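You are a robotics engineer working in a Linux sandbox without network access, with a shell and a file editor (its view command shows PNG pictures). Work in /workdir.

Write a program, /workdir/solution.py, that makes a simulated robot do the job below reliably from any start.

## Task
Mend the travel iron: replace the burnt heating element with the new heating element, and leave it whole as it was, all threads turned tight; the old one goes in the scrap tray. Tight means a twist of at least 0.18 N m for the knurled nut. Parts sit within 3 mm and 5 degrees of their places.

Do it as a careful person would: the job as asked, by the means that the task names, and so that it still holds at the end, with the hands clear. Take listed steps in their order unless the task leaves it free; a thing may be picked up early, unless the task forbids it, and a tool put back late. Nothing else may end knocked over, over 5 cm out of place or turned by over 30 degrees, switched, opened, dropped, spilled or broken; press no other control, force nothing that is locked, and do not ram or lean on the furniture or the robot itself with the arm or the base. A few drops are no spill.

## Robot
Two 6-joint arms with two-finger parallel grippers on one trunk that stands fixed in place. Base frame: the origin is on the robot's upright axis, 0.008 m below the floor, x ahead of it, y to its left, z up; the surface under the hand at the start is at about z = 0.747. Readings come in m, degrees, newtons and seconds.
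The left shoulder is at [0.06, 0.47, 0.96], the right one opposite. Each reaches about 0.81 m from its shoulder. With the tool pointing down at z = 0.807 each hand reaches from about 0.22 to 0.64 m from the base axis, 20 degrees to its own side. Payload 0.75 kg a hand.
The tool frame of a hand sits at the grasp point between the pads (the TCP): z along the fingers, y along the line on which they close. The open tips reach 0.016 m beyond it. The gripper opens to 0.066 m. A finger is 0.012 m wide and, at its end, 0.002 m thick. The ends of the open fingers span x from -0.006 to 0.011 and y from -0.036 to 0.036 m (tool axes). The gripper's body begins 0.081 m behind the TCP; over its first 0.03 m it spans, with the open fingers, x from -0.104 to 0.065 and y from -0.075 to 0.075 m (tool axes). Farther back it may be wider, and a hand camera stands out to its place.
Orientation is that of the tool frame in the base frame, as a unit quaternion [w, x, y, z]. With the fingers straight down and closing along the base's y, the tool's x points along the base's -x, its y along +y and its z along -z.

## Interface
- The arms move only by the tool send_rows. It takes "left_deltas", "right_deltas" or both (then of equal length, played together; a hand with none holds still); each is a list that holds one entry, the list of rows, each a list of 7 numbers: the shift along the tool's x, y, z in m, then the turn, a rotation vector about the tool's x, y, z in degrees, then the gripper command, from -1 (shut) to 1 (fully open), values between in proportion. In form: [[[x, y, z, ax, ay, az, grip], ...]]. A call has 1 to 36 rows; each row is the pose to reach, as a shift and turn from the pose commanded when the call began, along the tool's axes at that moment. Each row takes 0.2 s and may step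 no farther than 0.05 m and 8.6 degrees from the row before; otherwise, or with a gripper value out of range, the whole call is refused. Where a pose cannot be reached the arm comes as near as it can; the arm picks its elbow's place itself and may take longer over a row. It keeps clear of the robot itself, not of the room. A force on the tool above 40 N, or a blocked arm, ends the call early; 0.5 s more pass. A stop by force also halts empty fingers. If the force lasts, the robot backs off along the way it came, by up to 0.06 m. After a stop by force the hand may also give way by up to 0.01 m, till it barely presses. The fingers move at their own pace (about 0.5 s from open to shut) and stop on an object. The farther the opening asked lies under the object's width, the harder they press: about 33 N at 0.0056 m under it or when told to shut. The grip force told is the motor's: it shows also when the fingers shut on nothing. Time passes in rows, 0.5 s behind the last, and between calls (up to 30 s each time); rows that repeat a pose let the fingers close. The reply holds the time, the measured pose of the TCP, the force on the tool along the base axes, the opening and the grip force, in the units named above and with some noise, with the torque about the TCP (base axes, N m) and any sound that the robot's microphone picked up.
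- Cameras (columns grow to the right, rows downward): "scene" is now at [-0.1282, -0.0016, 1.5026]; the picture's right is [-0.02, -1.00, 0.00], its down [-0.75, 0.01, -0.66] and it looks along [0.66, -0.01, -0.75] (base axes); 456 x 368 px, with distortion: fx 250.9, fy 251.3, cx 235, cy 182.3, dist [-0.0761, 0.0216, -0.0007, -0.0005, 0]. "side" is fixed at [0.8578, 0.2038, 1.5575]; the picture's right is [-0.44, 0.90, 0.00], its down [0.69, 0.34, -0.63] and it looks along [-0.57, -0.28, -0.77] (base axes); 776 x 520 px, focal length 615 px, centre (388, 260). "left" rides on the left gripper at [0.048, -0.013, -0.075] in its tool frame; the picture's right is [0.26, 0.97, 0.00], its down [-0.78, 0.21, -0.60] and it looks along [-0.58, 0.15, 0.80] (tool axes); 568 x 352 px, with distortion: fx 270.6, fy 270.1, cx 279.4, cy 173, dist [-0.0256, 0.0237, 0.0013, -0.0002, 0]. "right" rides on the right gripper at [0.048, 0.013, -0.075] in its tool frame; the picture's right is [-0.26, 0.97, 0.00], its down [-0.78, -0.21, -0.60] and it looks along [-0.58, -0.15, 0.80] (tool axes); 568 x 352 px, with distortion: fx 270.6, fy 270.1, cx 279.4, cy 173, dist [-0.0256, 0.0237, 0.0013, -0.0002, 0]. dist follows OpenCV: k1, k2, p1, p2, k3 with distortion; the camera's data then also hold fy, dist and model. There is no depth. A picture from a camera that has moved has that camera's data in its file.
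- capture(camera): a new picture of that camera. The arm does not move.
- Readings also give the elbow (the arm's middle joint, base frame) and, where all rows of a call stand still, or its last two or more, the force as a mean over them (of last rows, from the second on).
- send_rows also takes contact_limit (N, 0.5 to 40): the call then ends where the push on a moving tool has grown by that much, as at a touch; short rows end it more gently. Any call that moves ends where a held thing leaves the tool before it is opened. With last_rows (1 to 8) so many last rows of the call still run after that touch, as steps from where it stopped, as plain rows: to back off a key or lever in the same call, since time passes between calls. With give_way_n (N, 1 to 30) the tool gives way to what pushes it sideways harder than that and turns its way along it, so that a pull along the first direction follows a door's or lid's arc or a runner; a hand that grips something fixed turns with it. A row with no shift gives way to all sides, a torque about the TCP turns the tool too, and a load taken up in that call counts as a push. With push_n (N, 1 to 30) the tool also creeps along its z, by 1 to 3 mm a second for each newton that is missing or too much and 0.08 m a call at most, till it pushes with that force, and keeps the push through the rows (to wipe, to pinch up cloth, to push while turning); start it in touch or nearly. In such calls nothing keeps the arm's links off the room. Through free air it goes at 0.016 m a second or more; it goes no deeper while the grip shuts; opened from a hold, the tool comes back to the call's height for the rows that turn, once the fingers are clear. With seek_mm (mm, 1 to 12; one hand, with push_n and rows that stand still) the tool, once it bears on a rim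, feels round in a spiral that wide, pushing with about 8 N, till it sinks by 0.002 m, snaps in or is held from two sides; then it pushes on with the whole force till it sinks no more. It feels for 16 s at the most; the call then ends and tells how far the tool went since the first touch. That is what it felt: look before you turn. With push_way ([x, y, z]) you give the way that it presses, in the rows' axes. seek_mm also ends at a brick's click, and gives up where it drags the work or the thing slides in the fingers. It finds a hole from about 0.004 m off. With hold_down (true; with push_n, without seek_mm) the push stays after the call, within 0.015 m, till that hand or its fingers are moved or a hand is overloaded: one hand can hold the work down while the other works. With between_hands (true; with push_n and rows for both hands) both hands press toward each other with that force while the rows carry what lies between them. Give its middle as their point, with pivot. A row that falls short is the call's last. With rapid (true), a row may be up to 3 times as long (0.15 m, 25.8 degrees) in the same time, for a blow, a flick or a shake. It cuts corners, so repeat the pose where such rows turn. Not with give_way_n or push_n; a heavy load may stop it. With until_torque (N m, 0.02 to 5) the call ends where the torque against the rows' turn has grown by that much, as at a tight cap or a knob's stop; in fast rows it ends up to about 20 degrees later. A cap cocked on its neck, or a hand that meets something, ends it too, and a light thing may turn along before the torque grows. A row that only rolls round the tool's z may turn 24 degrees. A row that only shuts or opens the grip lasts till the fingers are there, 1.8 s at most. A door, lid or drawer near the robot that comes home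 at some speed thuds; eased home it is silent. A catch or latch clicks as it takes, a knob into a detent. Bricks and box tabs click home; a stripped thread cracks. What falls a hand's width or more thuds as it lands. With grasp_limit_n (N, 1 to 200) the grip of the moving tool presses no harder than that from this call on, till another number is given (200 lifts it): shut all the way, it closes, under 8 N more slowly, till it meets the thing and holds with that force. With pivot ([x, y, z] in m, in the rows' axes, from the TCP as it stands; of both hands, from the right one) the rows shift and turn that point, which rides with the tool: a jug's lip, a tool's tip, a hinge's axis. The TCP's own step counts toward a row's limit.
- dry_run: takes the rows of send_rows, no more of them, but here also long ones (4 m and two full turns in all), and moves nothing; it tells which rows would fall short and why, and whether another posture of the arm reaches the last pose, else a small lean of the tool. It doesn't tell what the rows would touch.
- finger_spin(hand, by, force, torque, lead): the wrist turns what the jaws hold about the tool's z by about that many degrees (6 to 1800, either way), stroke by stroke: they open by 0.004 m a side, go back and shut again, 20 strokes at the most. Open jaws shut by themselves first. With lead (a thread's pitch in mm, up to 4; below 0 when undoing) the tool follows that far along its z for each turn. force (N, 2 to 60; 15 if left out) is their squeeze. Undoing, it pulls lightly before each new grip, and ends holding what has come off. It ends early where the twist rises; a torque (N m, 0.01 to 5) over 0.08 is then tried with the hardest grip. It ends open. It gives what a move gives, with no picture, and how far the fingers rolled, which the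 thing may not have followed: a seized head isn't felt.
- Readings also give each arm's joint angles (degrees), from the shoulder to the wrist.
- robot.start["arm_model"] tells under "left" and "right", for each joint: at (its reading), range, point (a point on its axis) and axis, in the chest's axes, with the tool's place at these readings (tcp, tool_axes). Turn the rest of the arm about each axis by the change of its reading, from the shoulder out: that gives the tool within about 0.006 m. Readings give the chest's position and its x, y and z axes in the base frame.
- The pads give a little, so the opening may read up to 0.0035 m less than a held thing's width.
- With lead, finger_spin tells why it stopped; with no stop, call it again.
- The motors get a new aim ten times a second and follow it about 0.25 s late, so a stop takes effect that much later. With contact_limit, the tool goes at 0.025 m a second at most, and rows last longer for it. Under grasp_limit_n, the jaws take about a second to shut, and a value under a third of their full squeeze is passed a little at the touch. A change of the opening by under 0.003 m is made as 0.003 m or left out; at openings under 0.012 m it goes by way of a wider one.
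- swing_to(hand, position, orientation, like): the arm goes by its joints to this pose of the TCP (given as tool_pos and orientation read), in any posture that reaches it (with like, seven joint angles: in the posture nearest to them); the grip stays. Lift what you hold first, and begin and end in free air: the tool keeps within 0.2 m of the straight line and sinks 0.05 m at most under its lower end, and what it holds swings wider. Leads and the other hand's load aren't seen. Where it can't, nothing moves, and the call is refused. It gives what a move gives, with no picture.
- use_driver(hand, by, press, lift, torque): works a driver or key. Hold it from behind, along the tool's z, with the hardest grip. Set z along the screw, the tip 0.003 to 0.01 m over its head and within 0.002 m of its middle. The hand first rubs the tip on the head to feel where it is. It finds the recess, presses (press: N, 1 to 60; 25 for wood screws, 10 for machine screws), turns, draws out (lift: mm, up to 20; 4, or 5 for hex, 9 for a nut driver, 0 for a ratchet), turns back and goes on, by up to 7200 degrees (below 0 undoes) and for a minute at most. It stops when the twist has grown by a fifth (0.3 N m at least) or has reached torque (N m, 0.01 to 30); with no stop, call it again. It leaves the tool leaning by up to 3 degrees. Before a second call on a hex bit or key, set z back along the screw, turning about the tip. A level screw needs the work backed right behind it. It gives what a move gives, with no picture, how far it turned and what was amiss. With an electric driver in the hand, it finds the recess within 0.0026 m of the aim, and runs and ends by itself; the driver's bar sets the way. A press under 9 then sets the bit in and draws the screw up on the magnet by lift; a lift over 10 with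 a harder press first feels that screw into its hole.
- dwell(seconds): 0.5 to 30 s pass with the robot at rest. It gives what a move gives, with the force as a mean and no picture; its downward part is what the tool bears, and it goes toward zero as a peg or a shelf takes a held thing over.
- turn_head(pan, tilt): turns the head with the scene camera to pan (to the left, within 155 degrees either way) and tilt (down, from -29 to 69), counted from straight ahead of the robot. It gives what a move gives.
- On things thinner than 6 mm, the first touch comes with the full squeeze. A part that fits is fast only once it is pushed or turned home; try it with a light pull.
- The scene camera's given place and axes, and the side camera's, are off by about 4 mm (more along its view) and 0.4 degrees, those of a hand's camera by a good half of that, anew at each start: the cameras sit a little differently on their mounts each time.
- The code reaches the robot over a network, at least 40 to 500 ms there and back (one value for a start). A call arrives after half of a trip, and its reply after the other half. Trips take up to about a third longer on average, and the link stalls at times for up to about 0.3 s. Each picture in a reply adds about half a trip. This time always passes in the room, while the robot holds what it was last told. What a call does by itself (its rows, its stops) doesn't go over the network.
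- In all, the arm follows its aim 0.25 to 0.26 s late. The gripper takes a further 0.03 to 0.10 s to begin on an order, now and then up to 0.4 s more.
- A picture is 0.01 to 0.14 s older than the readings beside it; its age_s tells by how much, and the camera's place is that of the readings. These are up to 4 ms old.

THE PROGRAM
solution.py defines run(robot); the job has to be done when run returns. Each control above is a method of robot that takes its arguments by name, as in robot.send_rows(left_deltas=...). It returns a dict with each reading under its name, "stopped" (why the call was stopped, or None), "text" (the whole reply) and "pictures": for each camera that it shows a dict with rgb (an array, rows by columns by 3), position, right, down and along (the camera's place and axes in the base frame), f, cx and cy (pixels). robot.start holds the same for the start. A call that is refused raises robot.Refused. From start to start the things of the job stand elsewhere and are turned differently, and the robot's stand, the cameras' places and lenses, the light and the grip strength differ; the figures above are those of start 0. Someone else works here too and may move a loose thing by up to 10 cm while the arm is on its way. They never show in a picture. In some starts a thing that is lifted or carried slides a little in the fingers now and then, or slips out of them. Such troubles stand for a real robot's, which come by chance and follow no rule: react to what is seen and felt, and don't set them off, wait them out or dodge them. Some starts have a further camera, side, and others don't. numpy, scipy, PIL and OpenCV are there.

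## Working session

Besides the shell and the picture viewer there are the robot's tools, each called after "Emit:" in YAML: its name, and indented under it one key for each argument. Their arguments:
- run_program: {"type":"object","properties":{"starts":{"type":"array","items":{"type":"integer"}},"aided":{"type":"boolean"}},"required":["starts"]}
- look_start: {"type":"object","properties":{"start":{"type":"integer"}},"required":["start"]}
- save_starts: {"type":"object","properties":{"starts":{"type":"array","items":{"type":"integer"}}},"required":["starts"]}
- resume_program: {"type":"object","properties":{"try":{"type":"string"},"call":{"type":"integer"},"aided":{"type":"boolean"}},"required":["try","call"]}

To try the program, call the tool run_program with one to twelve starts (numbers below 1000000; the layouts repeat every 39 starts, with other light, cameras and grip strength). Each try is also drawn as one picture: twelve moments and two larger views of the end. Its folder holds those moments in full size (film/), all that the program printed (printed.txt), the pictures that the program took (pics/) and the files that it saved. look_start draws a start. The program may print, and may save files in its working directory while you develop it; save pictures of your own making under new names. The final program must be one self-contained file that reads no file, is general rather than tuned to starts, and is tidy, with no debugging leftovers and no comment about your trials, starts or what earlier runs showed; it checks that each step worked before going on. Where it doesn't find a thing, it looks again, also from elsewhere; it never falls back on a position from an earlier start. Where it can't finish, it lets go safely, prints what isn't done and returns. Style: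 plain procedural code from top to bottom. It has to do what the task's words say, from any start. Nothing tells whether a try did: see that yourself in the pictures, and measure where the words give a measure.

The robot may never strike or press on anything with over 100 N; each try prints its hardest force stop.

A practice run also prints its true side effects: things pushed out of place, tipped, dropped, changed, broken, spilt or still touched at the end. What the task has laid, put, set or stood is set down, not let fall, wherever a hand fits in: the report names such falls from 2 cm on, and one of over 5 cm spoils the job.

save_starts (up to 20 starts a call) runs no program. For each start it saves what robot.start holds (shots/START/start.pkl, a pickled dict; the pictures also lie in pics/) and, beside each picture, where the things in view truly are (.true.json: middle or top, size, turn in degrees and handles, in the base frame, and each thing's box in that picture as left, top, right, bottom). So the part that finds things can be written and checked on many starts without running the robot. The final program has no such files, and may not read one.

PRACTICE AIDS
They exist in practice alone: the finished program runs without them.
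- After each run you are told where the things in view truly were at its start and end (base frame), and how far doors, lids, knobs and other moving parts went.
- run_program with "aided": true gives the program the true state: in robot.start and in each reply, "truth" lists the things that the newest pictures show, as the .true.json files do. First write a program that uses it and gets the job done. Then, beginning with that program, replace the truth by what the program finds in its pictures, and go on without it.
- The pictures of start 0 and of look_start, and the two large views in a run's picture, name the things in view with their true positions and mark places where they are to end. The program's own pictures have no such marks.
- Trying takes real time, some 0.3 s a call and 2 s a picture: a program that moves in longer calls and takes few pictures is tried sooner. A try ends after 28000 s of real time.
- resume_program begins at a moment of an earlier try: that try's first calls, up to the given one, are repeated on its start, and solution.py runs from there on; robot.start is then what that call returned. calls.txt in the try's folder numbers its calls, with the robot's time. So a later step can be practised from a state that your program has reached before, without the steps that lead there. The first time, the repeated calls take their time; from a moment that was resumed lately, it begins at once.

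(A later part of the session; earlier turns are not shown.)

```bash
cd /workdir && ls runs/059_start921 runs/059_start921/film | head -40; cat > /tmp/chk059.py <<'E'
import numpy as np
# start: sole(x,y,z,yaw), hood, nut, handle ; end: sole, element, hood, nut, handle, burnt, scrap
D={
921:([.329,.071,.767,-131],[.329,.071,.768],[.34,.083,.789],[.337,.08,.813],[.326,.076,.767,-133],[.329,.079,.758,-132],[.326,.076,.768,-133],[.337,.088,.787],[.334,.085,.813,-133],[.339,.346,.752],[.341,.351,.745]),
922:([.403,-.117,.773,-77],[.403,-.117,.773],[.399,-.1,.793],[.4,-.105,.82],[.406,-.122,.773,-77],[.406,-.117,.763,-77],[.407,-.122,.773,-77],[.403,-.105,.793],[.404,-.11,.82,-77],[.344,.219,.757],[.345,.22,.75]),
923:([.364,.113,.757,-158],[.364,.113,.758],[.379,.12,.778],[.375,.118,.801],[.359,.123,.757,-157],[.363,.124,.748,-157],[.358,.123,.758,-158],[.374,.129,.776],[.37,.127,.801,-157],[.432,.36,.742],[.434,.358,.736]),
924:([.38,-.107,.776,-106],[.38,-.107,.776],[.385,-.091,.796],[.383,-.095,.822],[.383,-.109,.776,-106],[.384,-.104,.766,-106],[.383,-.108,.776,-106],[.387,-.092,.796],[.386,-.097,.822,-106],[.444,.119,.76],[.445,.12,.753]),
925:([.307,.122,.772,-114],[.307,.122,.773],[.313,.137,.791],[.311,.133,.815],[.307,.122,.772,-111],[.309,.126,.763,-112],[.307,.123,.773,-111],[.313,.137,.791],[.312,.133,.815,-111],[.377,.357,.759],[.377,.36,.752]),
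926:([.405,.073,.771,-71],[.405,.073,.771],[.4,.09,.793],[.401,.085,.818],[.406,.078,.771,-70],[.405,.083,.761,-71],[.407,.078,.771,-70],[.401,.095,.791],[.402,.09,.818,-70],[.312,.287,.754],[.315,.287,.747]),
928:([.322,.102,.772,-60],[.322,.102,.773],[.313,.116,.793],[.316,.112,.817],[.317,.104,.772,-61],[.315,.108,.763,-61],[.317,.104,.773,-61],[.308,.119,.792],[.311,.115,.817,-61],[.27,.399,.757],[.27,.401,.75]),
929:([.489,-.077,.76,-80],[.489,-.077,.761],[.487,-.062,.78],[.487,-.066,.803],[.486,-.085,.76,-77],[.485,-.081,.751,-77],[.486,-.085,.761,-77],[.482,-.069,.779],[.483,-.073,.803,-77],[.433,.147,.746],[.439,.149,.74]),
930:([.413,-.016,.763,-103],[.413,-.016,.763],[.417,.001,.786],[.416,-.003,.813],[.407,-.018,.763,-104],[.408,-.013,.752,-104],[.407,-.017,.763,-104],[.411,0,.784],[.41,-.004,.813,-104],[.389,.248,.745],[.391,.25,.738]),
931:([.335,-.008,.76,-149],[.335,-.008,.761],[.349,0,.78],[.345,-.002,.803],[.342,-.016,.76,-148],[.346,-.014,.751,-148],[.342,-.016,.761,-148],[.355,-.008,.779],[.351,-.01,.803,-148],[.296,.208,.746],[.298,.208,.74]),
932:([.426,.026,.775,-109],[.426,.026,.776],[.432,.041,.795],[.43,.037,.818],[.425,.023,.775,-110],[.426,.027,.766,-110],[.425,.023,.775,-110],[.43,.038,.794],[.429,.034,.818,-110],[.367,.263,.761],[.37,.265,.755]),
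933:([.482,.089,.768,-134],[.482,.089,.769],[.495,.102,.789],[.491,.098,.817],[.487,.093,.768,-136],[.491,.096,.758,-136],[.487,.093,.769,-135],[.5,.105,.789],[.497,.102,.817,-135],[.426,.447,.751],[.428,.445,.744]),
}
def loc(s,p):
    a=np.radians(s[3]);R=np.array([[np.cos(a),np.sin(a),0],[-np.sin(a),np.cos(a),0],[0,0,1]])
    return R@(np.array(p[:3])-s[:3])*1000
np.set_printoptions(precision=1,suppress=True)
for k,(s0,h0,n0,g0,s1,e1,h1,n1,g1,b,t) in D.items():
    print(k,'iron moved %.0f mm %d deg'%(np.linalg.norm(np.subtract(s1[:2],s0[:2]))*1000,s1[3]-s0[3]),'| elem',loc(s1,e1),e1[3]-s1[3],'| hood',loc(s1,h1)-loc(s0,h0),h1[3]-s1[3],'| nut',loc(s1,n1)-loc(s0,n0),'| handle',loc(s1,g1)-loc(s0,g0),g1[3]-s1[3],'| burnt',np.subtract(b,t)*1000)
E
python3 /tmp/chk059.py; for s in 921 923 931; do echo == $s; grep -niE "thud|crack|left the|slip|leaves" runs/059_start$s/calls.txt | cut -c1-260 | head; done; cmp solution.py old/final3.py && echo same
```

```text
runs/059_start921:
calls.txt
film
film.png
pics
printed.txt
solution.py

runs/059_start921/film:
00_0s.png
01_39s.png
02_117s.png
03_194s.png
04_263s.png
05_367s.png
06_456s.png
07_644s.png
08_877s.png
09_1090s.png
10_1284s.png
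11_1478s.png
921 iron moved 6 mm -2 deg | elem [-4.2  0.1 -9. ] 1 | hood [0. 0. 0.] 0 | nut [-0.  -0.6 -2. ] | handle [ 0.  -0.4  0. ] 0 | burnt [-2. -5.  7.]
922 iron moved 6 mm 0 deg | elem [ -4.9   1.1 -10. ] 0 | hood [0.2 1.  0. ] 0 | nut [0.2 1.  0. ] | handle [0.2 1.  0. ] 0 | burnt [-1. -1.  7.]
923 iron moved 11 mm 1 deg | elem [-4.1  0.6 -9. ] 0 | hood [ 0.9 -0.4  0. ] -1 | nut [ 0.4  1.2 -2. ] | handle [0.4 1.1 0. ] 0 | burnt [-2.  2.  6.]
924 iron moved 4 mm 0 deg | elem [ -5.1  -0.4 -10. ] 0 | hood [-1.  -0.3  0. ] 0 | nut [-0.7 -1.2  0. ] | handle [0. 0. 0.] 0 | burnt [-1. -1.  7.]
925 iron moved 0 mm 3 deg | elem [-4.5  0.4 -9. ] -1 | hood [-0.9 -0.4  0. ] 0 | nut [-0.   0.8  0. ] | handle [-0.4  1.5  0. ] 0 | burnt [ 0. -3.  7.]
926 iron moved 5 mm 1 deg | elem [ -5.    0.8 -10. ] -1 | hood [0.3 0.9 0. ] 0 | nut [ 0.   0.3 -2. ] | handle [0.  0.2 0. ] 0 | burnt [-3.  0.  7.]
928 iron moved 5 mm -1 deg | elem [-4.5  0.2 -9. ] 0 | hood [0. 0. 0.] 0 | nut [-0.9  0.2 -1. ] | handle [-0.9  0.3  0. ] 0 | burnt [ 0. -2.  7.]
929 iron moved 9 mm 3 deg | elem [-4.1 -0.1 -9. ] 0 | hood [0. 0. 0.] 0 | nut [-1.4 -0.9 -1. ] | handle [-1.2 -0.2  0. ] 0 | burnt [-6. -2.  6.]
930 iron moved 6 mm -1 deg | elem [ -5.1  -0.2 -11. ] 0 | hood [-1.  -0.2  0. ] 0 | nut [-1.  -0.5 -2. ] | handle [-1.  -0.5  0. ] 0 | burnt [-2. -2.  7.]
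931 iron moved 11 mm 1 deg | elem [-4.5  0.4 -9. ] 0 | hood [0. 0. 0.] 0 | nut [ 0.9 -0.2 -1. ] | handle [ 0.8 -0.3  0. ] 0 | burnt [-2.  0.  6.]
932 iron moved 3 mm -1 deg | elem [-4.1 -0.4 -9. ] 0 | hood [ 0.  0. -1.] 0 | nut [ 0.3 -1.2 -1. ] | handle [-0.  -0.2  0. ] 0 | burnt [-3. -2.  6.]
933 iron moved 6 mm -2 deg | elem [ -5.    0.6 -10. ] 0 | hood [0. 0. 0.] 1 | nut [0.7 0.1 0. ] | handle [-0.7  0.3  0. ] 1 | burnt [-2.  2.  7.]
== 921
== 923
== 931
same
```

View /workdir/runs/059_start921/film.png

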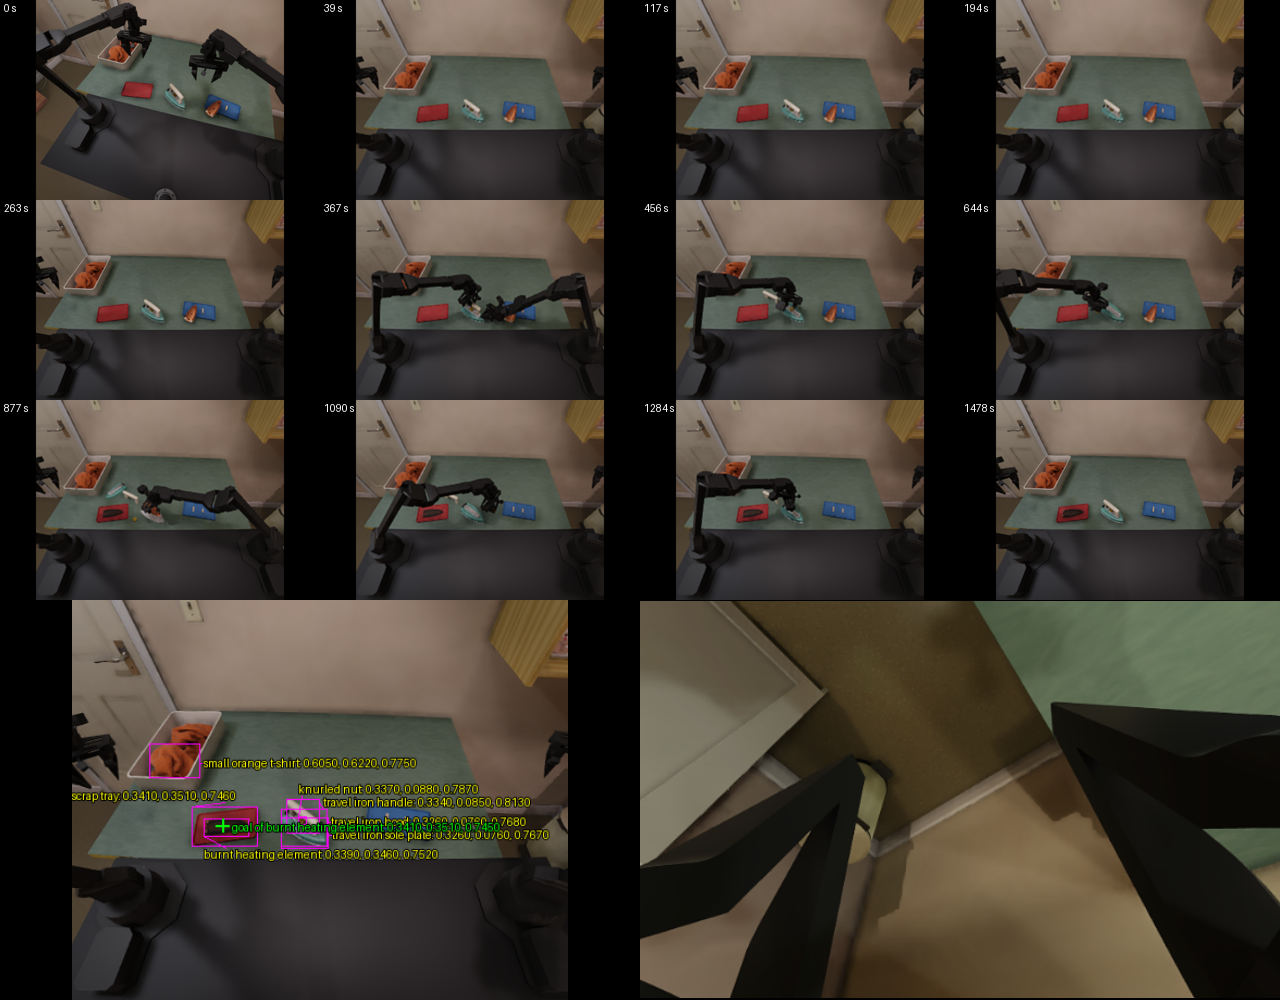

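View /workdir/runs/059_start923/film.png

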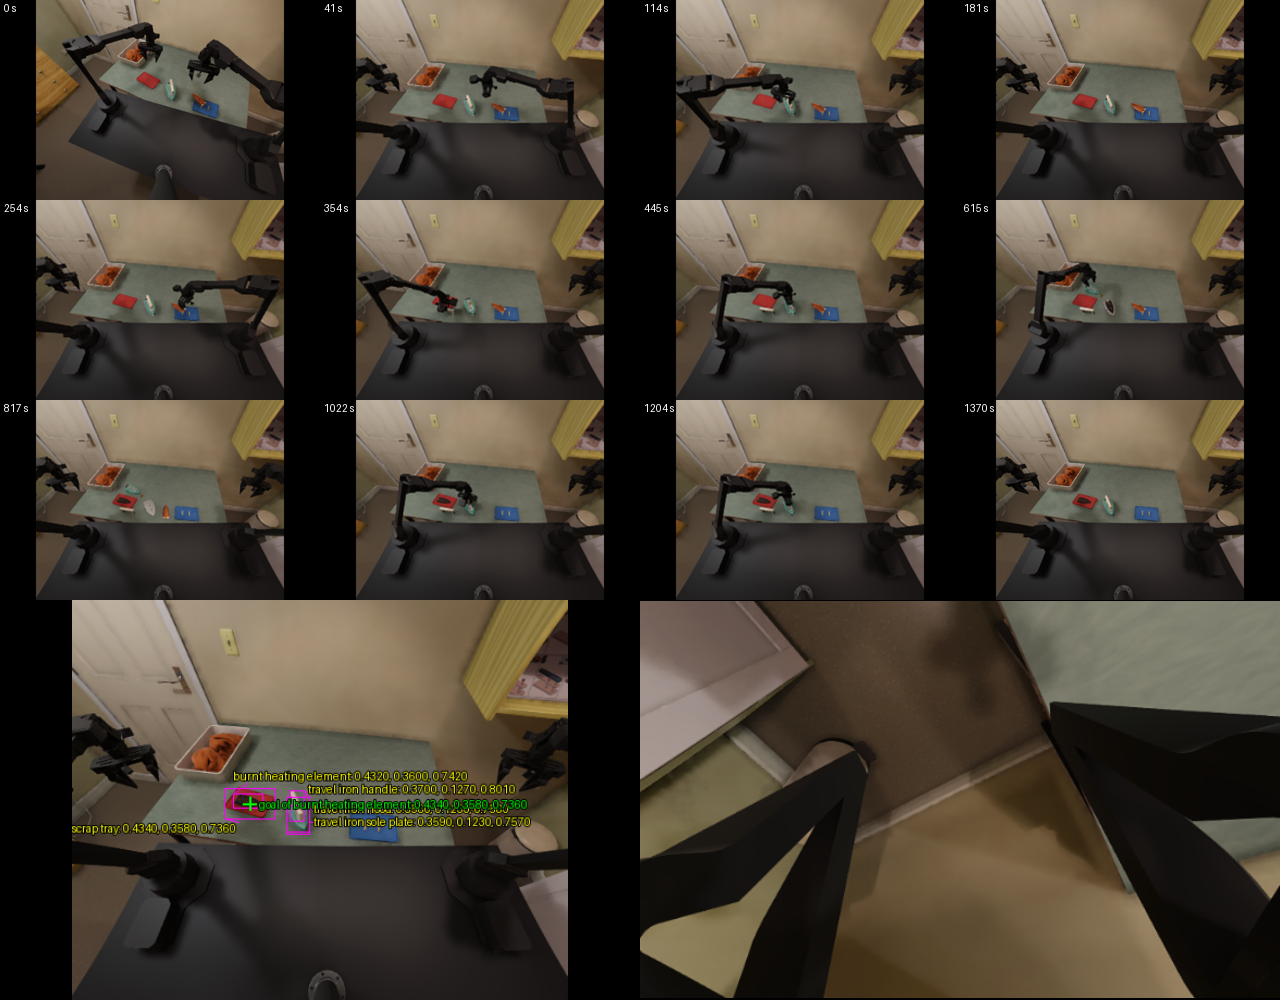

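```bash
cd /workdir && head -5 runs/059_start923/calls.txt | cut -c1-250; echo; awk '{print}' runs/059_start923/calls.txt | cut -c1-170 | sed -n 305,385p; ls runs/059_start923/pics | wc -l; ls runs/059_start923/pics | head -8; cat runs/059_start923/printed.txt
```

```text
1 0.8 s swing_to
2 6.0 s send_rows
3 6.9 s swing_to
4 7.7 s swing_to
5 13.9 s send_rows

305 693.5 s send_rows
306 694.7 s send_rows
307 695.9 s send_rows
308 697.1 s send_rows
309 698.3 s send_rows
310 699.5 s send_rows
311 700.7 s send_rows
312 703.0 s send_rows
313 703.1 s capture
314 708.2 s send_rows
315 709.0 s swing_to
316 709.1 s capture
317 711.4 s send_rows
318 712.6 s send_rows
319 713.9 s send_rows
320 715.7 s send_rows
321 718.1 s send_rows
322 719.1 s send_rows
323 719.2 s capture
324 726.2 s send_rows
325 728.4 s send_rows
326 729.2 s swing_to
327 735.6 s send_rows
328 739.4 s send_rows
329 740.2 s swing_to
330 740.3 s capture
331 746.7 s send_rows
332 751.3 s send_rows
333 752.1 s swing_to
334 752.2 s capture
335 759.4 s send_rows
336 762.0 s send_rows
337 762.8 s swing_to
338 768.2 s send_rows
339 769.0 s swing_to
340 769.1 s capture
341 775.9 s send_rows
342 776.7 s swing_to
343 776.8 s capture
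344 781.5 s send_rows
345 782.3 s swing_to
346 782.4 s capture
347 784.8 s send_rows
348 786.4 s send_rows
349 787.7 s send_rows
350 788.9 s send_rows
351 790.1 s send_rows
352 791.3 s send_rows
353 792.5 s send_rows
354 794.2 s send_rows
355 796.5 s send_rows
356 796.5 s capture
357 798.9 s send_rows
358 799.7 s swing_to
359 799.8 s capture
360 802.1 s send_rows
361 803.3 s send_rows
362 804.5 s send_rows
363 806.5 s send_rows
364 809.0 s send_rows
365 810.0 s send_rows
366 810.1 s capture
367 817.1 s send_rows
368 819.4 s send_rows
369 820.1 s swing_to
370 826.4 s send_rows
371 830.2 s send_rows
372 831.0 s swing_to
373 831.1 s capture
374 837.5 s send_rows
375 842.1 s send_rows
376 842.9 s swing_to
377 843.0 s capture
378 845.5 s send_rows
379 847.1 s send_rows
380 849.1 s send_rows
381 850.3 s send_rows
382 851.5 s send_rows
383 852.8 s send_rows
384 854.0 s send_rows
385 855.2 s send_rows
182
000_left.json
000_left.png
000_right.json
000_right.png
000_scene.json
000_scene.png
000_side.json
000_side.png
While fitting the new element: the new element is not where it was
The nut is tight: 0.38 N m at the wrist.
The iron is mended.
```

```bash
cd /workdir && grep -n "is not where it was\|print(" solution.py
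```

```text
702:        raise lose(cell, name, f"the {name} is not where it was")
1087:            raise lose(cell, name, "the iron is not where it was")
1428:            return print(f"The nut is tight: {torque:.2f} N m at the wrist.")
1694:            print(f"While {words}: {trouble}")
1702:            print("Not done:", "; ".join(words for words, _, _ in STEPS[number:]))
1705:        print("The iron is mended.")
```

```bash
cd /workdir && ls runs/059_start923/pics/*.png | xargs -n1 basename | tr '\n' ' '; echo; grep capture runs/059_start923/calls.txt | awk '{printf "%d:%s ", NR, $2}'; echo; echo; ls runs/059_start921/pics/*.png | xargs -n1 basename | tr '\n' ' '; echo; grep capture runs/059_start921/calls.txt | awk '{printf "%d:%s ", NR, $2}'; sed -n 1660,1710p solution.py
```

```text
000_left.png 000_right.png 000_scene.png 000_side.png 011_scene.png 015_left.png 023_right.png 027_right.png 032_right.png 036_right.png 040_right.png 049_left.png 053_left.png 058_left.png 063_left.png 067_left.png 073_scene.png 104_scene.png 107_right.png 111_right.png 115_scene.png 119_left.png 144_left.png 156_left.png 166_left.png 169_left.png 173_left.png 187_left.png 200_left.png 212_left.png 224_left.png 237_left.png 249_left.png 257_left.png 262_left.png 270_left.png 274_left.png 287_left.png 290_left.png 298_left.png 303_scene.png 306_left.png 309_left.png 319_left.png 322_left.png 330_left.png 333_left.png 338_right.png 351_right.png 354_right.png 361_right.png 369_left.png 373_left.png 379_right.png 383_right.png 386_right.png 396_right.png 399_right.png 406_right.png 414_left.png 418_left.png 428_left.png 433_left.png 441_left.png 450_left.png 454_left.png 458_left.png 471_left.png 474_left.png 480_left.png 489_left.png 494_left.png 498_left.png 508_left.png 512_left.png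 523_left.png 528_left.png 531_left.png 542_left.png 554_left.png 565_left.png 577_left.png 589_left.png 599_left.png 611_left.png 622_left.png 656_left.png 660_left.png 678_left.png 683_left.png 696_left.png 
1:18.5 2:25.9 3:43.5 4:55.2 5:70.1 6:83.2 7:92.8 8:116.2 9:127.5 10:141.0 11:155.4 12:165.9 13:180.5 14:237.1 15:244.7 16:255.1 17:263.7 18:273.9 19:316.7 20:350.8 21:364.0 22:371.9 23:374.5 24:403.3 25:428.4 26:454.0 27:477.9 28:503.7 29:528.4 30:547.3 31:559.6 32:571.4 33:580.5 34:597.9 35:604.1 36:614.9 37:625.0 38:629.7 39:636.9 40:651.6 41:657.5 42:667.8 43:674.8 44:685.4 45:703.1 46:709.1 47:719.2 48:740.3 49:752.2 50:769.1 51:776.8 52:782.4 53:796.5 54:799.8 55:810.1 56:831.1 57:843.0 58:857.5 59:869.4 60:881.3 61:894.6 62:906.4 63:910.9 64:930.6 65:936.6 66:944.6 67:957.4 68:970.5 69:980.7 70:994.4 71:1005.6 72:1028.8 73:1046.3 74:1048.9 75:1074.0 76:1099.4 77:1125.0 78:1151.1 79:1178.8 80:1201.7 81:1227.7 82:1243.1 83:1290.7 84:1301.5 85:1330.3 86:1341.2 87:1360.1 

000_left.png 000_right.png 000_scene.png 000_side.png 012_scene.png 016_left.png 024_right.png 028_right.png 033_right.png 038_right.png 042_right.png 051_left.png 055_left.png 060_left.png 065_left.png 069_left.png 075_scene.png 107_scene.png 110_right.png 114_right.png 118_scene.png 122_left.png 154_left.png 168_left.png 176_left.png 179_left.png 182_left.png 196_left.png 208_left.png 221_left.png 236_left.png 248_left.png 261_left.png 273_left.png 278_left.png 286_left.png 289_left.png 307_left.png 313_left.png 320_left.png 325_scene.png 328_left.png 331_left.png 343_left.png 347_left.png 354_left.png 357_left.png 363_right.png 368_right.png 379_right.png 383_right.png 400_right.png 407_right.png 415_left.png 419_left.png 430_left.png 435_left.png 440_left.png 449_left.png 453_left.png 457_left.png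 461_left.png 464_left.png 468_left.png 480_left.png 485_left.png 493_left.png 497_left.png 500_left.png 510_left.png 515_left.png 525_left.png 530_left.png 533_left.png 546_left.png 558_left.png 570_left.png 580_left.png 593_left.png 606_left.png 625_left.png 629_left.png 642_left.png 646_left.png 660_left.png 
1:20.7 2:29.6 3:48.7 4:61.1 5:76.5 6:92.0 7:104.9 8:129.3 9:141.1 10:156.0 11:170.8 12:182.5 13:198.7 14:262.9 15:271.2 16:281.7 17:291.5 18:304.5 19:363.2 20:404.5 21:416.9 22:425.1 23:428.4 24:456.3 25:485.7 26:515.9 27:552.5 28:578.9 29:606.5 30:637.0 31:650.4 32:663.1 33:670.2 34:701.7 35:720.1 36:732.2 37:746.3 38:752.5 39:760.7 40:782.0 41:788.8 42:800.1 43:807.5 44:826.0 45:839.4 46:857.2 47:870.4 48:901.8 49:913.5 50:935.8 51:948.6 52:966.5 53:979.5 54:986.6 55:1001.5 56:1015.6 57:1025.9 58:1031.7 59:1042.2 60:1061.6 61:1082.8 62:1094.0 63:1106.7 64:1119.2 65:1124.2 66:1140.2 67:1152.1 68:1177.7 69:1196.4 70:1199.7 71:1229.1 72:1258.0 73:1284.8 74:1310.2 75:1342.0 76:1361.0 77:1398.6 78:1411.6 79:1431.8 80:1445.2 81:1467.1     off = apply(own - np.eye(4), MIDDLES[name] * cell.size)
    return (length(off[:2]) < 0.005 and abs(off[2]) < (0.012 if name in ("nut", "handle") else 0.004)
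            and tilt_of(own) < 10 and (name == "nut" or abs(yaw_of(own)) < 5))


def empty_hand(cell, arm):
    if arm.held and grips(cell, arm, arm.held, 0.014):
        park(cell, arm)
    elif arm.grip < WIDEST:
        if arm.held:
            cell.lost.add(arm.held)
            cell.fallen.add(arm.held)
        let_go(cell, arm)


def recover(cell):
    """After trouble, empty the hands and find what has been lost."""
    for arm in cell.arms:
        empty_hand(cell, arm)
    for name in [name for name in MODELS if name in cell.lost]:
        search(cell, name)
        if name not in cell.stack and on_pins(cell, name):
            cell.stack.append(name)
            cell.poses[name] = cell.poses["sole"]


def persist(cell, words, step, name):
    """Try a step till it works. Tells whether it did."""
    for _ in range(12):
        try:
            recover(cell)
            step(cell, name)
            return True
        except (Trouble, cell.robot.Refused) as trouble:
            print(f"While {words}: {trouble}")
    return False


def run(robot):
    cell = begin(robot)
    for number, step in enumerate(STEPS):
        if not persist(cell, *step):
            print("Not done:", "; ".join(words for words, _, _ in STEPS[number:]))
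            break
    else:
        print("The iron is mended.")
    for arm in cell.arms:
        with suppress(Trouble, robot.Refused):
            empty_hand(cell, arm)
        with suppress(Trouble, robot.Refused):
            go_home(cell, arm)
```

```bash
cd /workdir && cat > /tmp/mont.py <<'E'
import cv2,sys,numpy as np
def mont(d,names,out):
    ims=[]
    for n in names:
        im=cv2.resize(cv2.imread(f'{d}/pics/{n}.png'),(426,264)); cv2.putText(im,n,(4,18),0,0.6,(0,255,255),2); ims.append(im)
    while len(ims)%3: ims.append(ims[0]*0)
    cv2.imwrite(out,np.vstack([np.hstack(ims[i:i+3]) for i in range(0,len(ims),3)]))
mont('runs/059_start923','338_right 351_right 354_right 361_right 369_left 373_left 379_right 383_right 386_right 396_right 406_right 414_left'.split(),'/tmp/m923.png')
mont('runs/059_start921','480_left 485_left 493_left 497_left 500_left 510_left 449_left 453_left 457_left 461_left 464_left 468_left'.split()[6:]+'480_left 485_left 493_left 497_left 500_left 510_left'.split(),'/tmp/m921.png')
E
python3 /tmp/mont.py
```

```text
(no output)
```

View /tmp/m923.png

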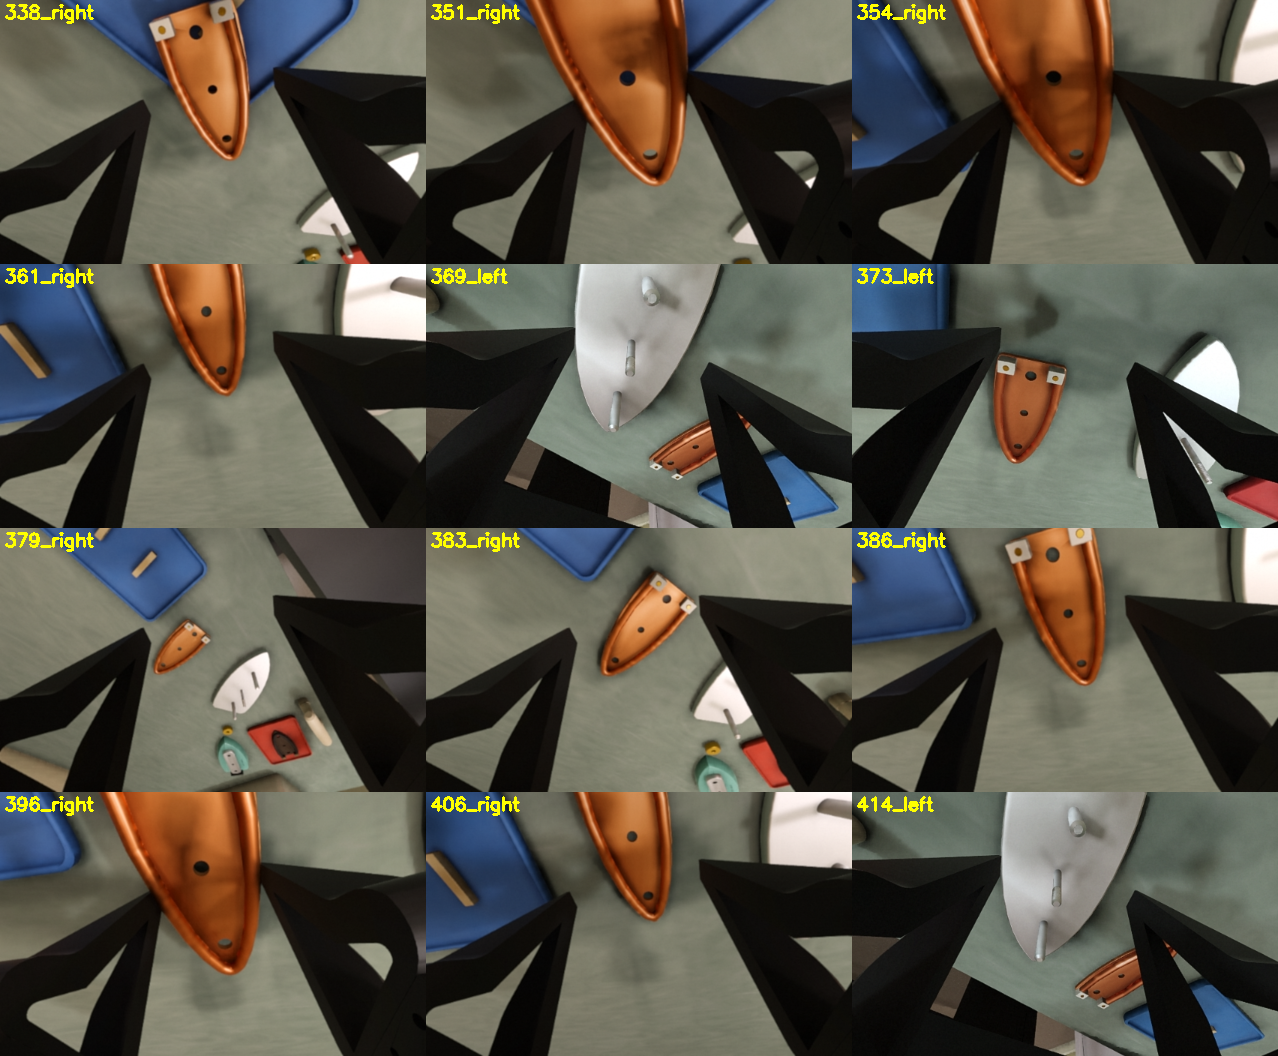

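View /tmp/m921.png

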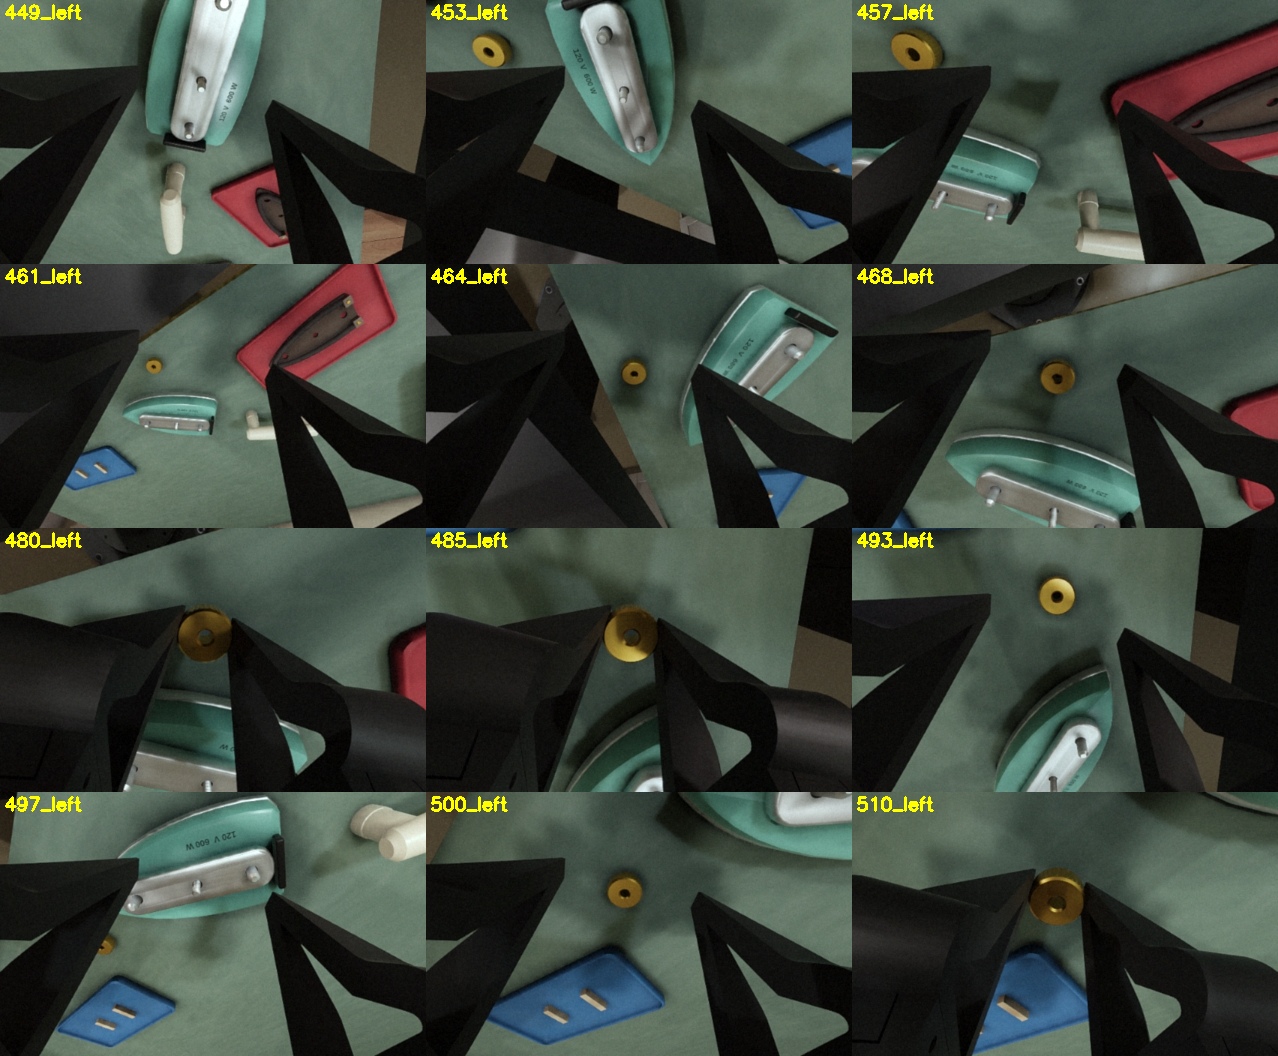

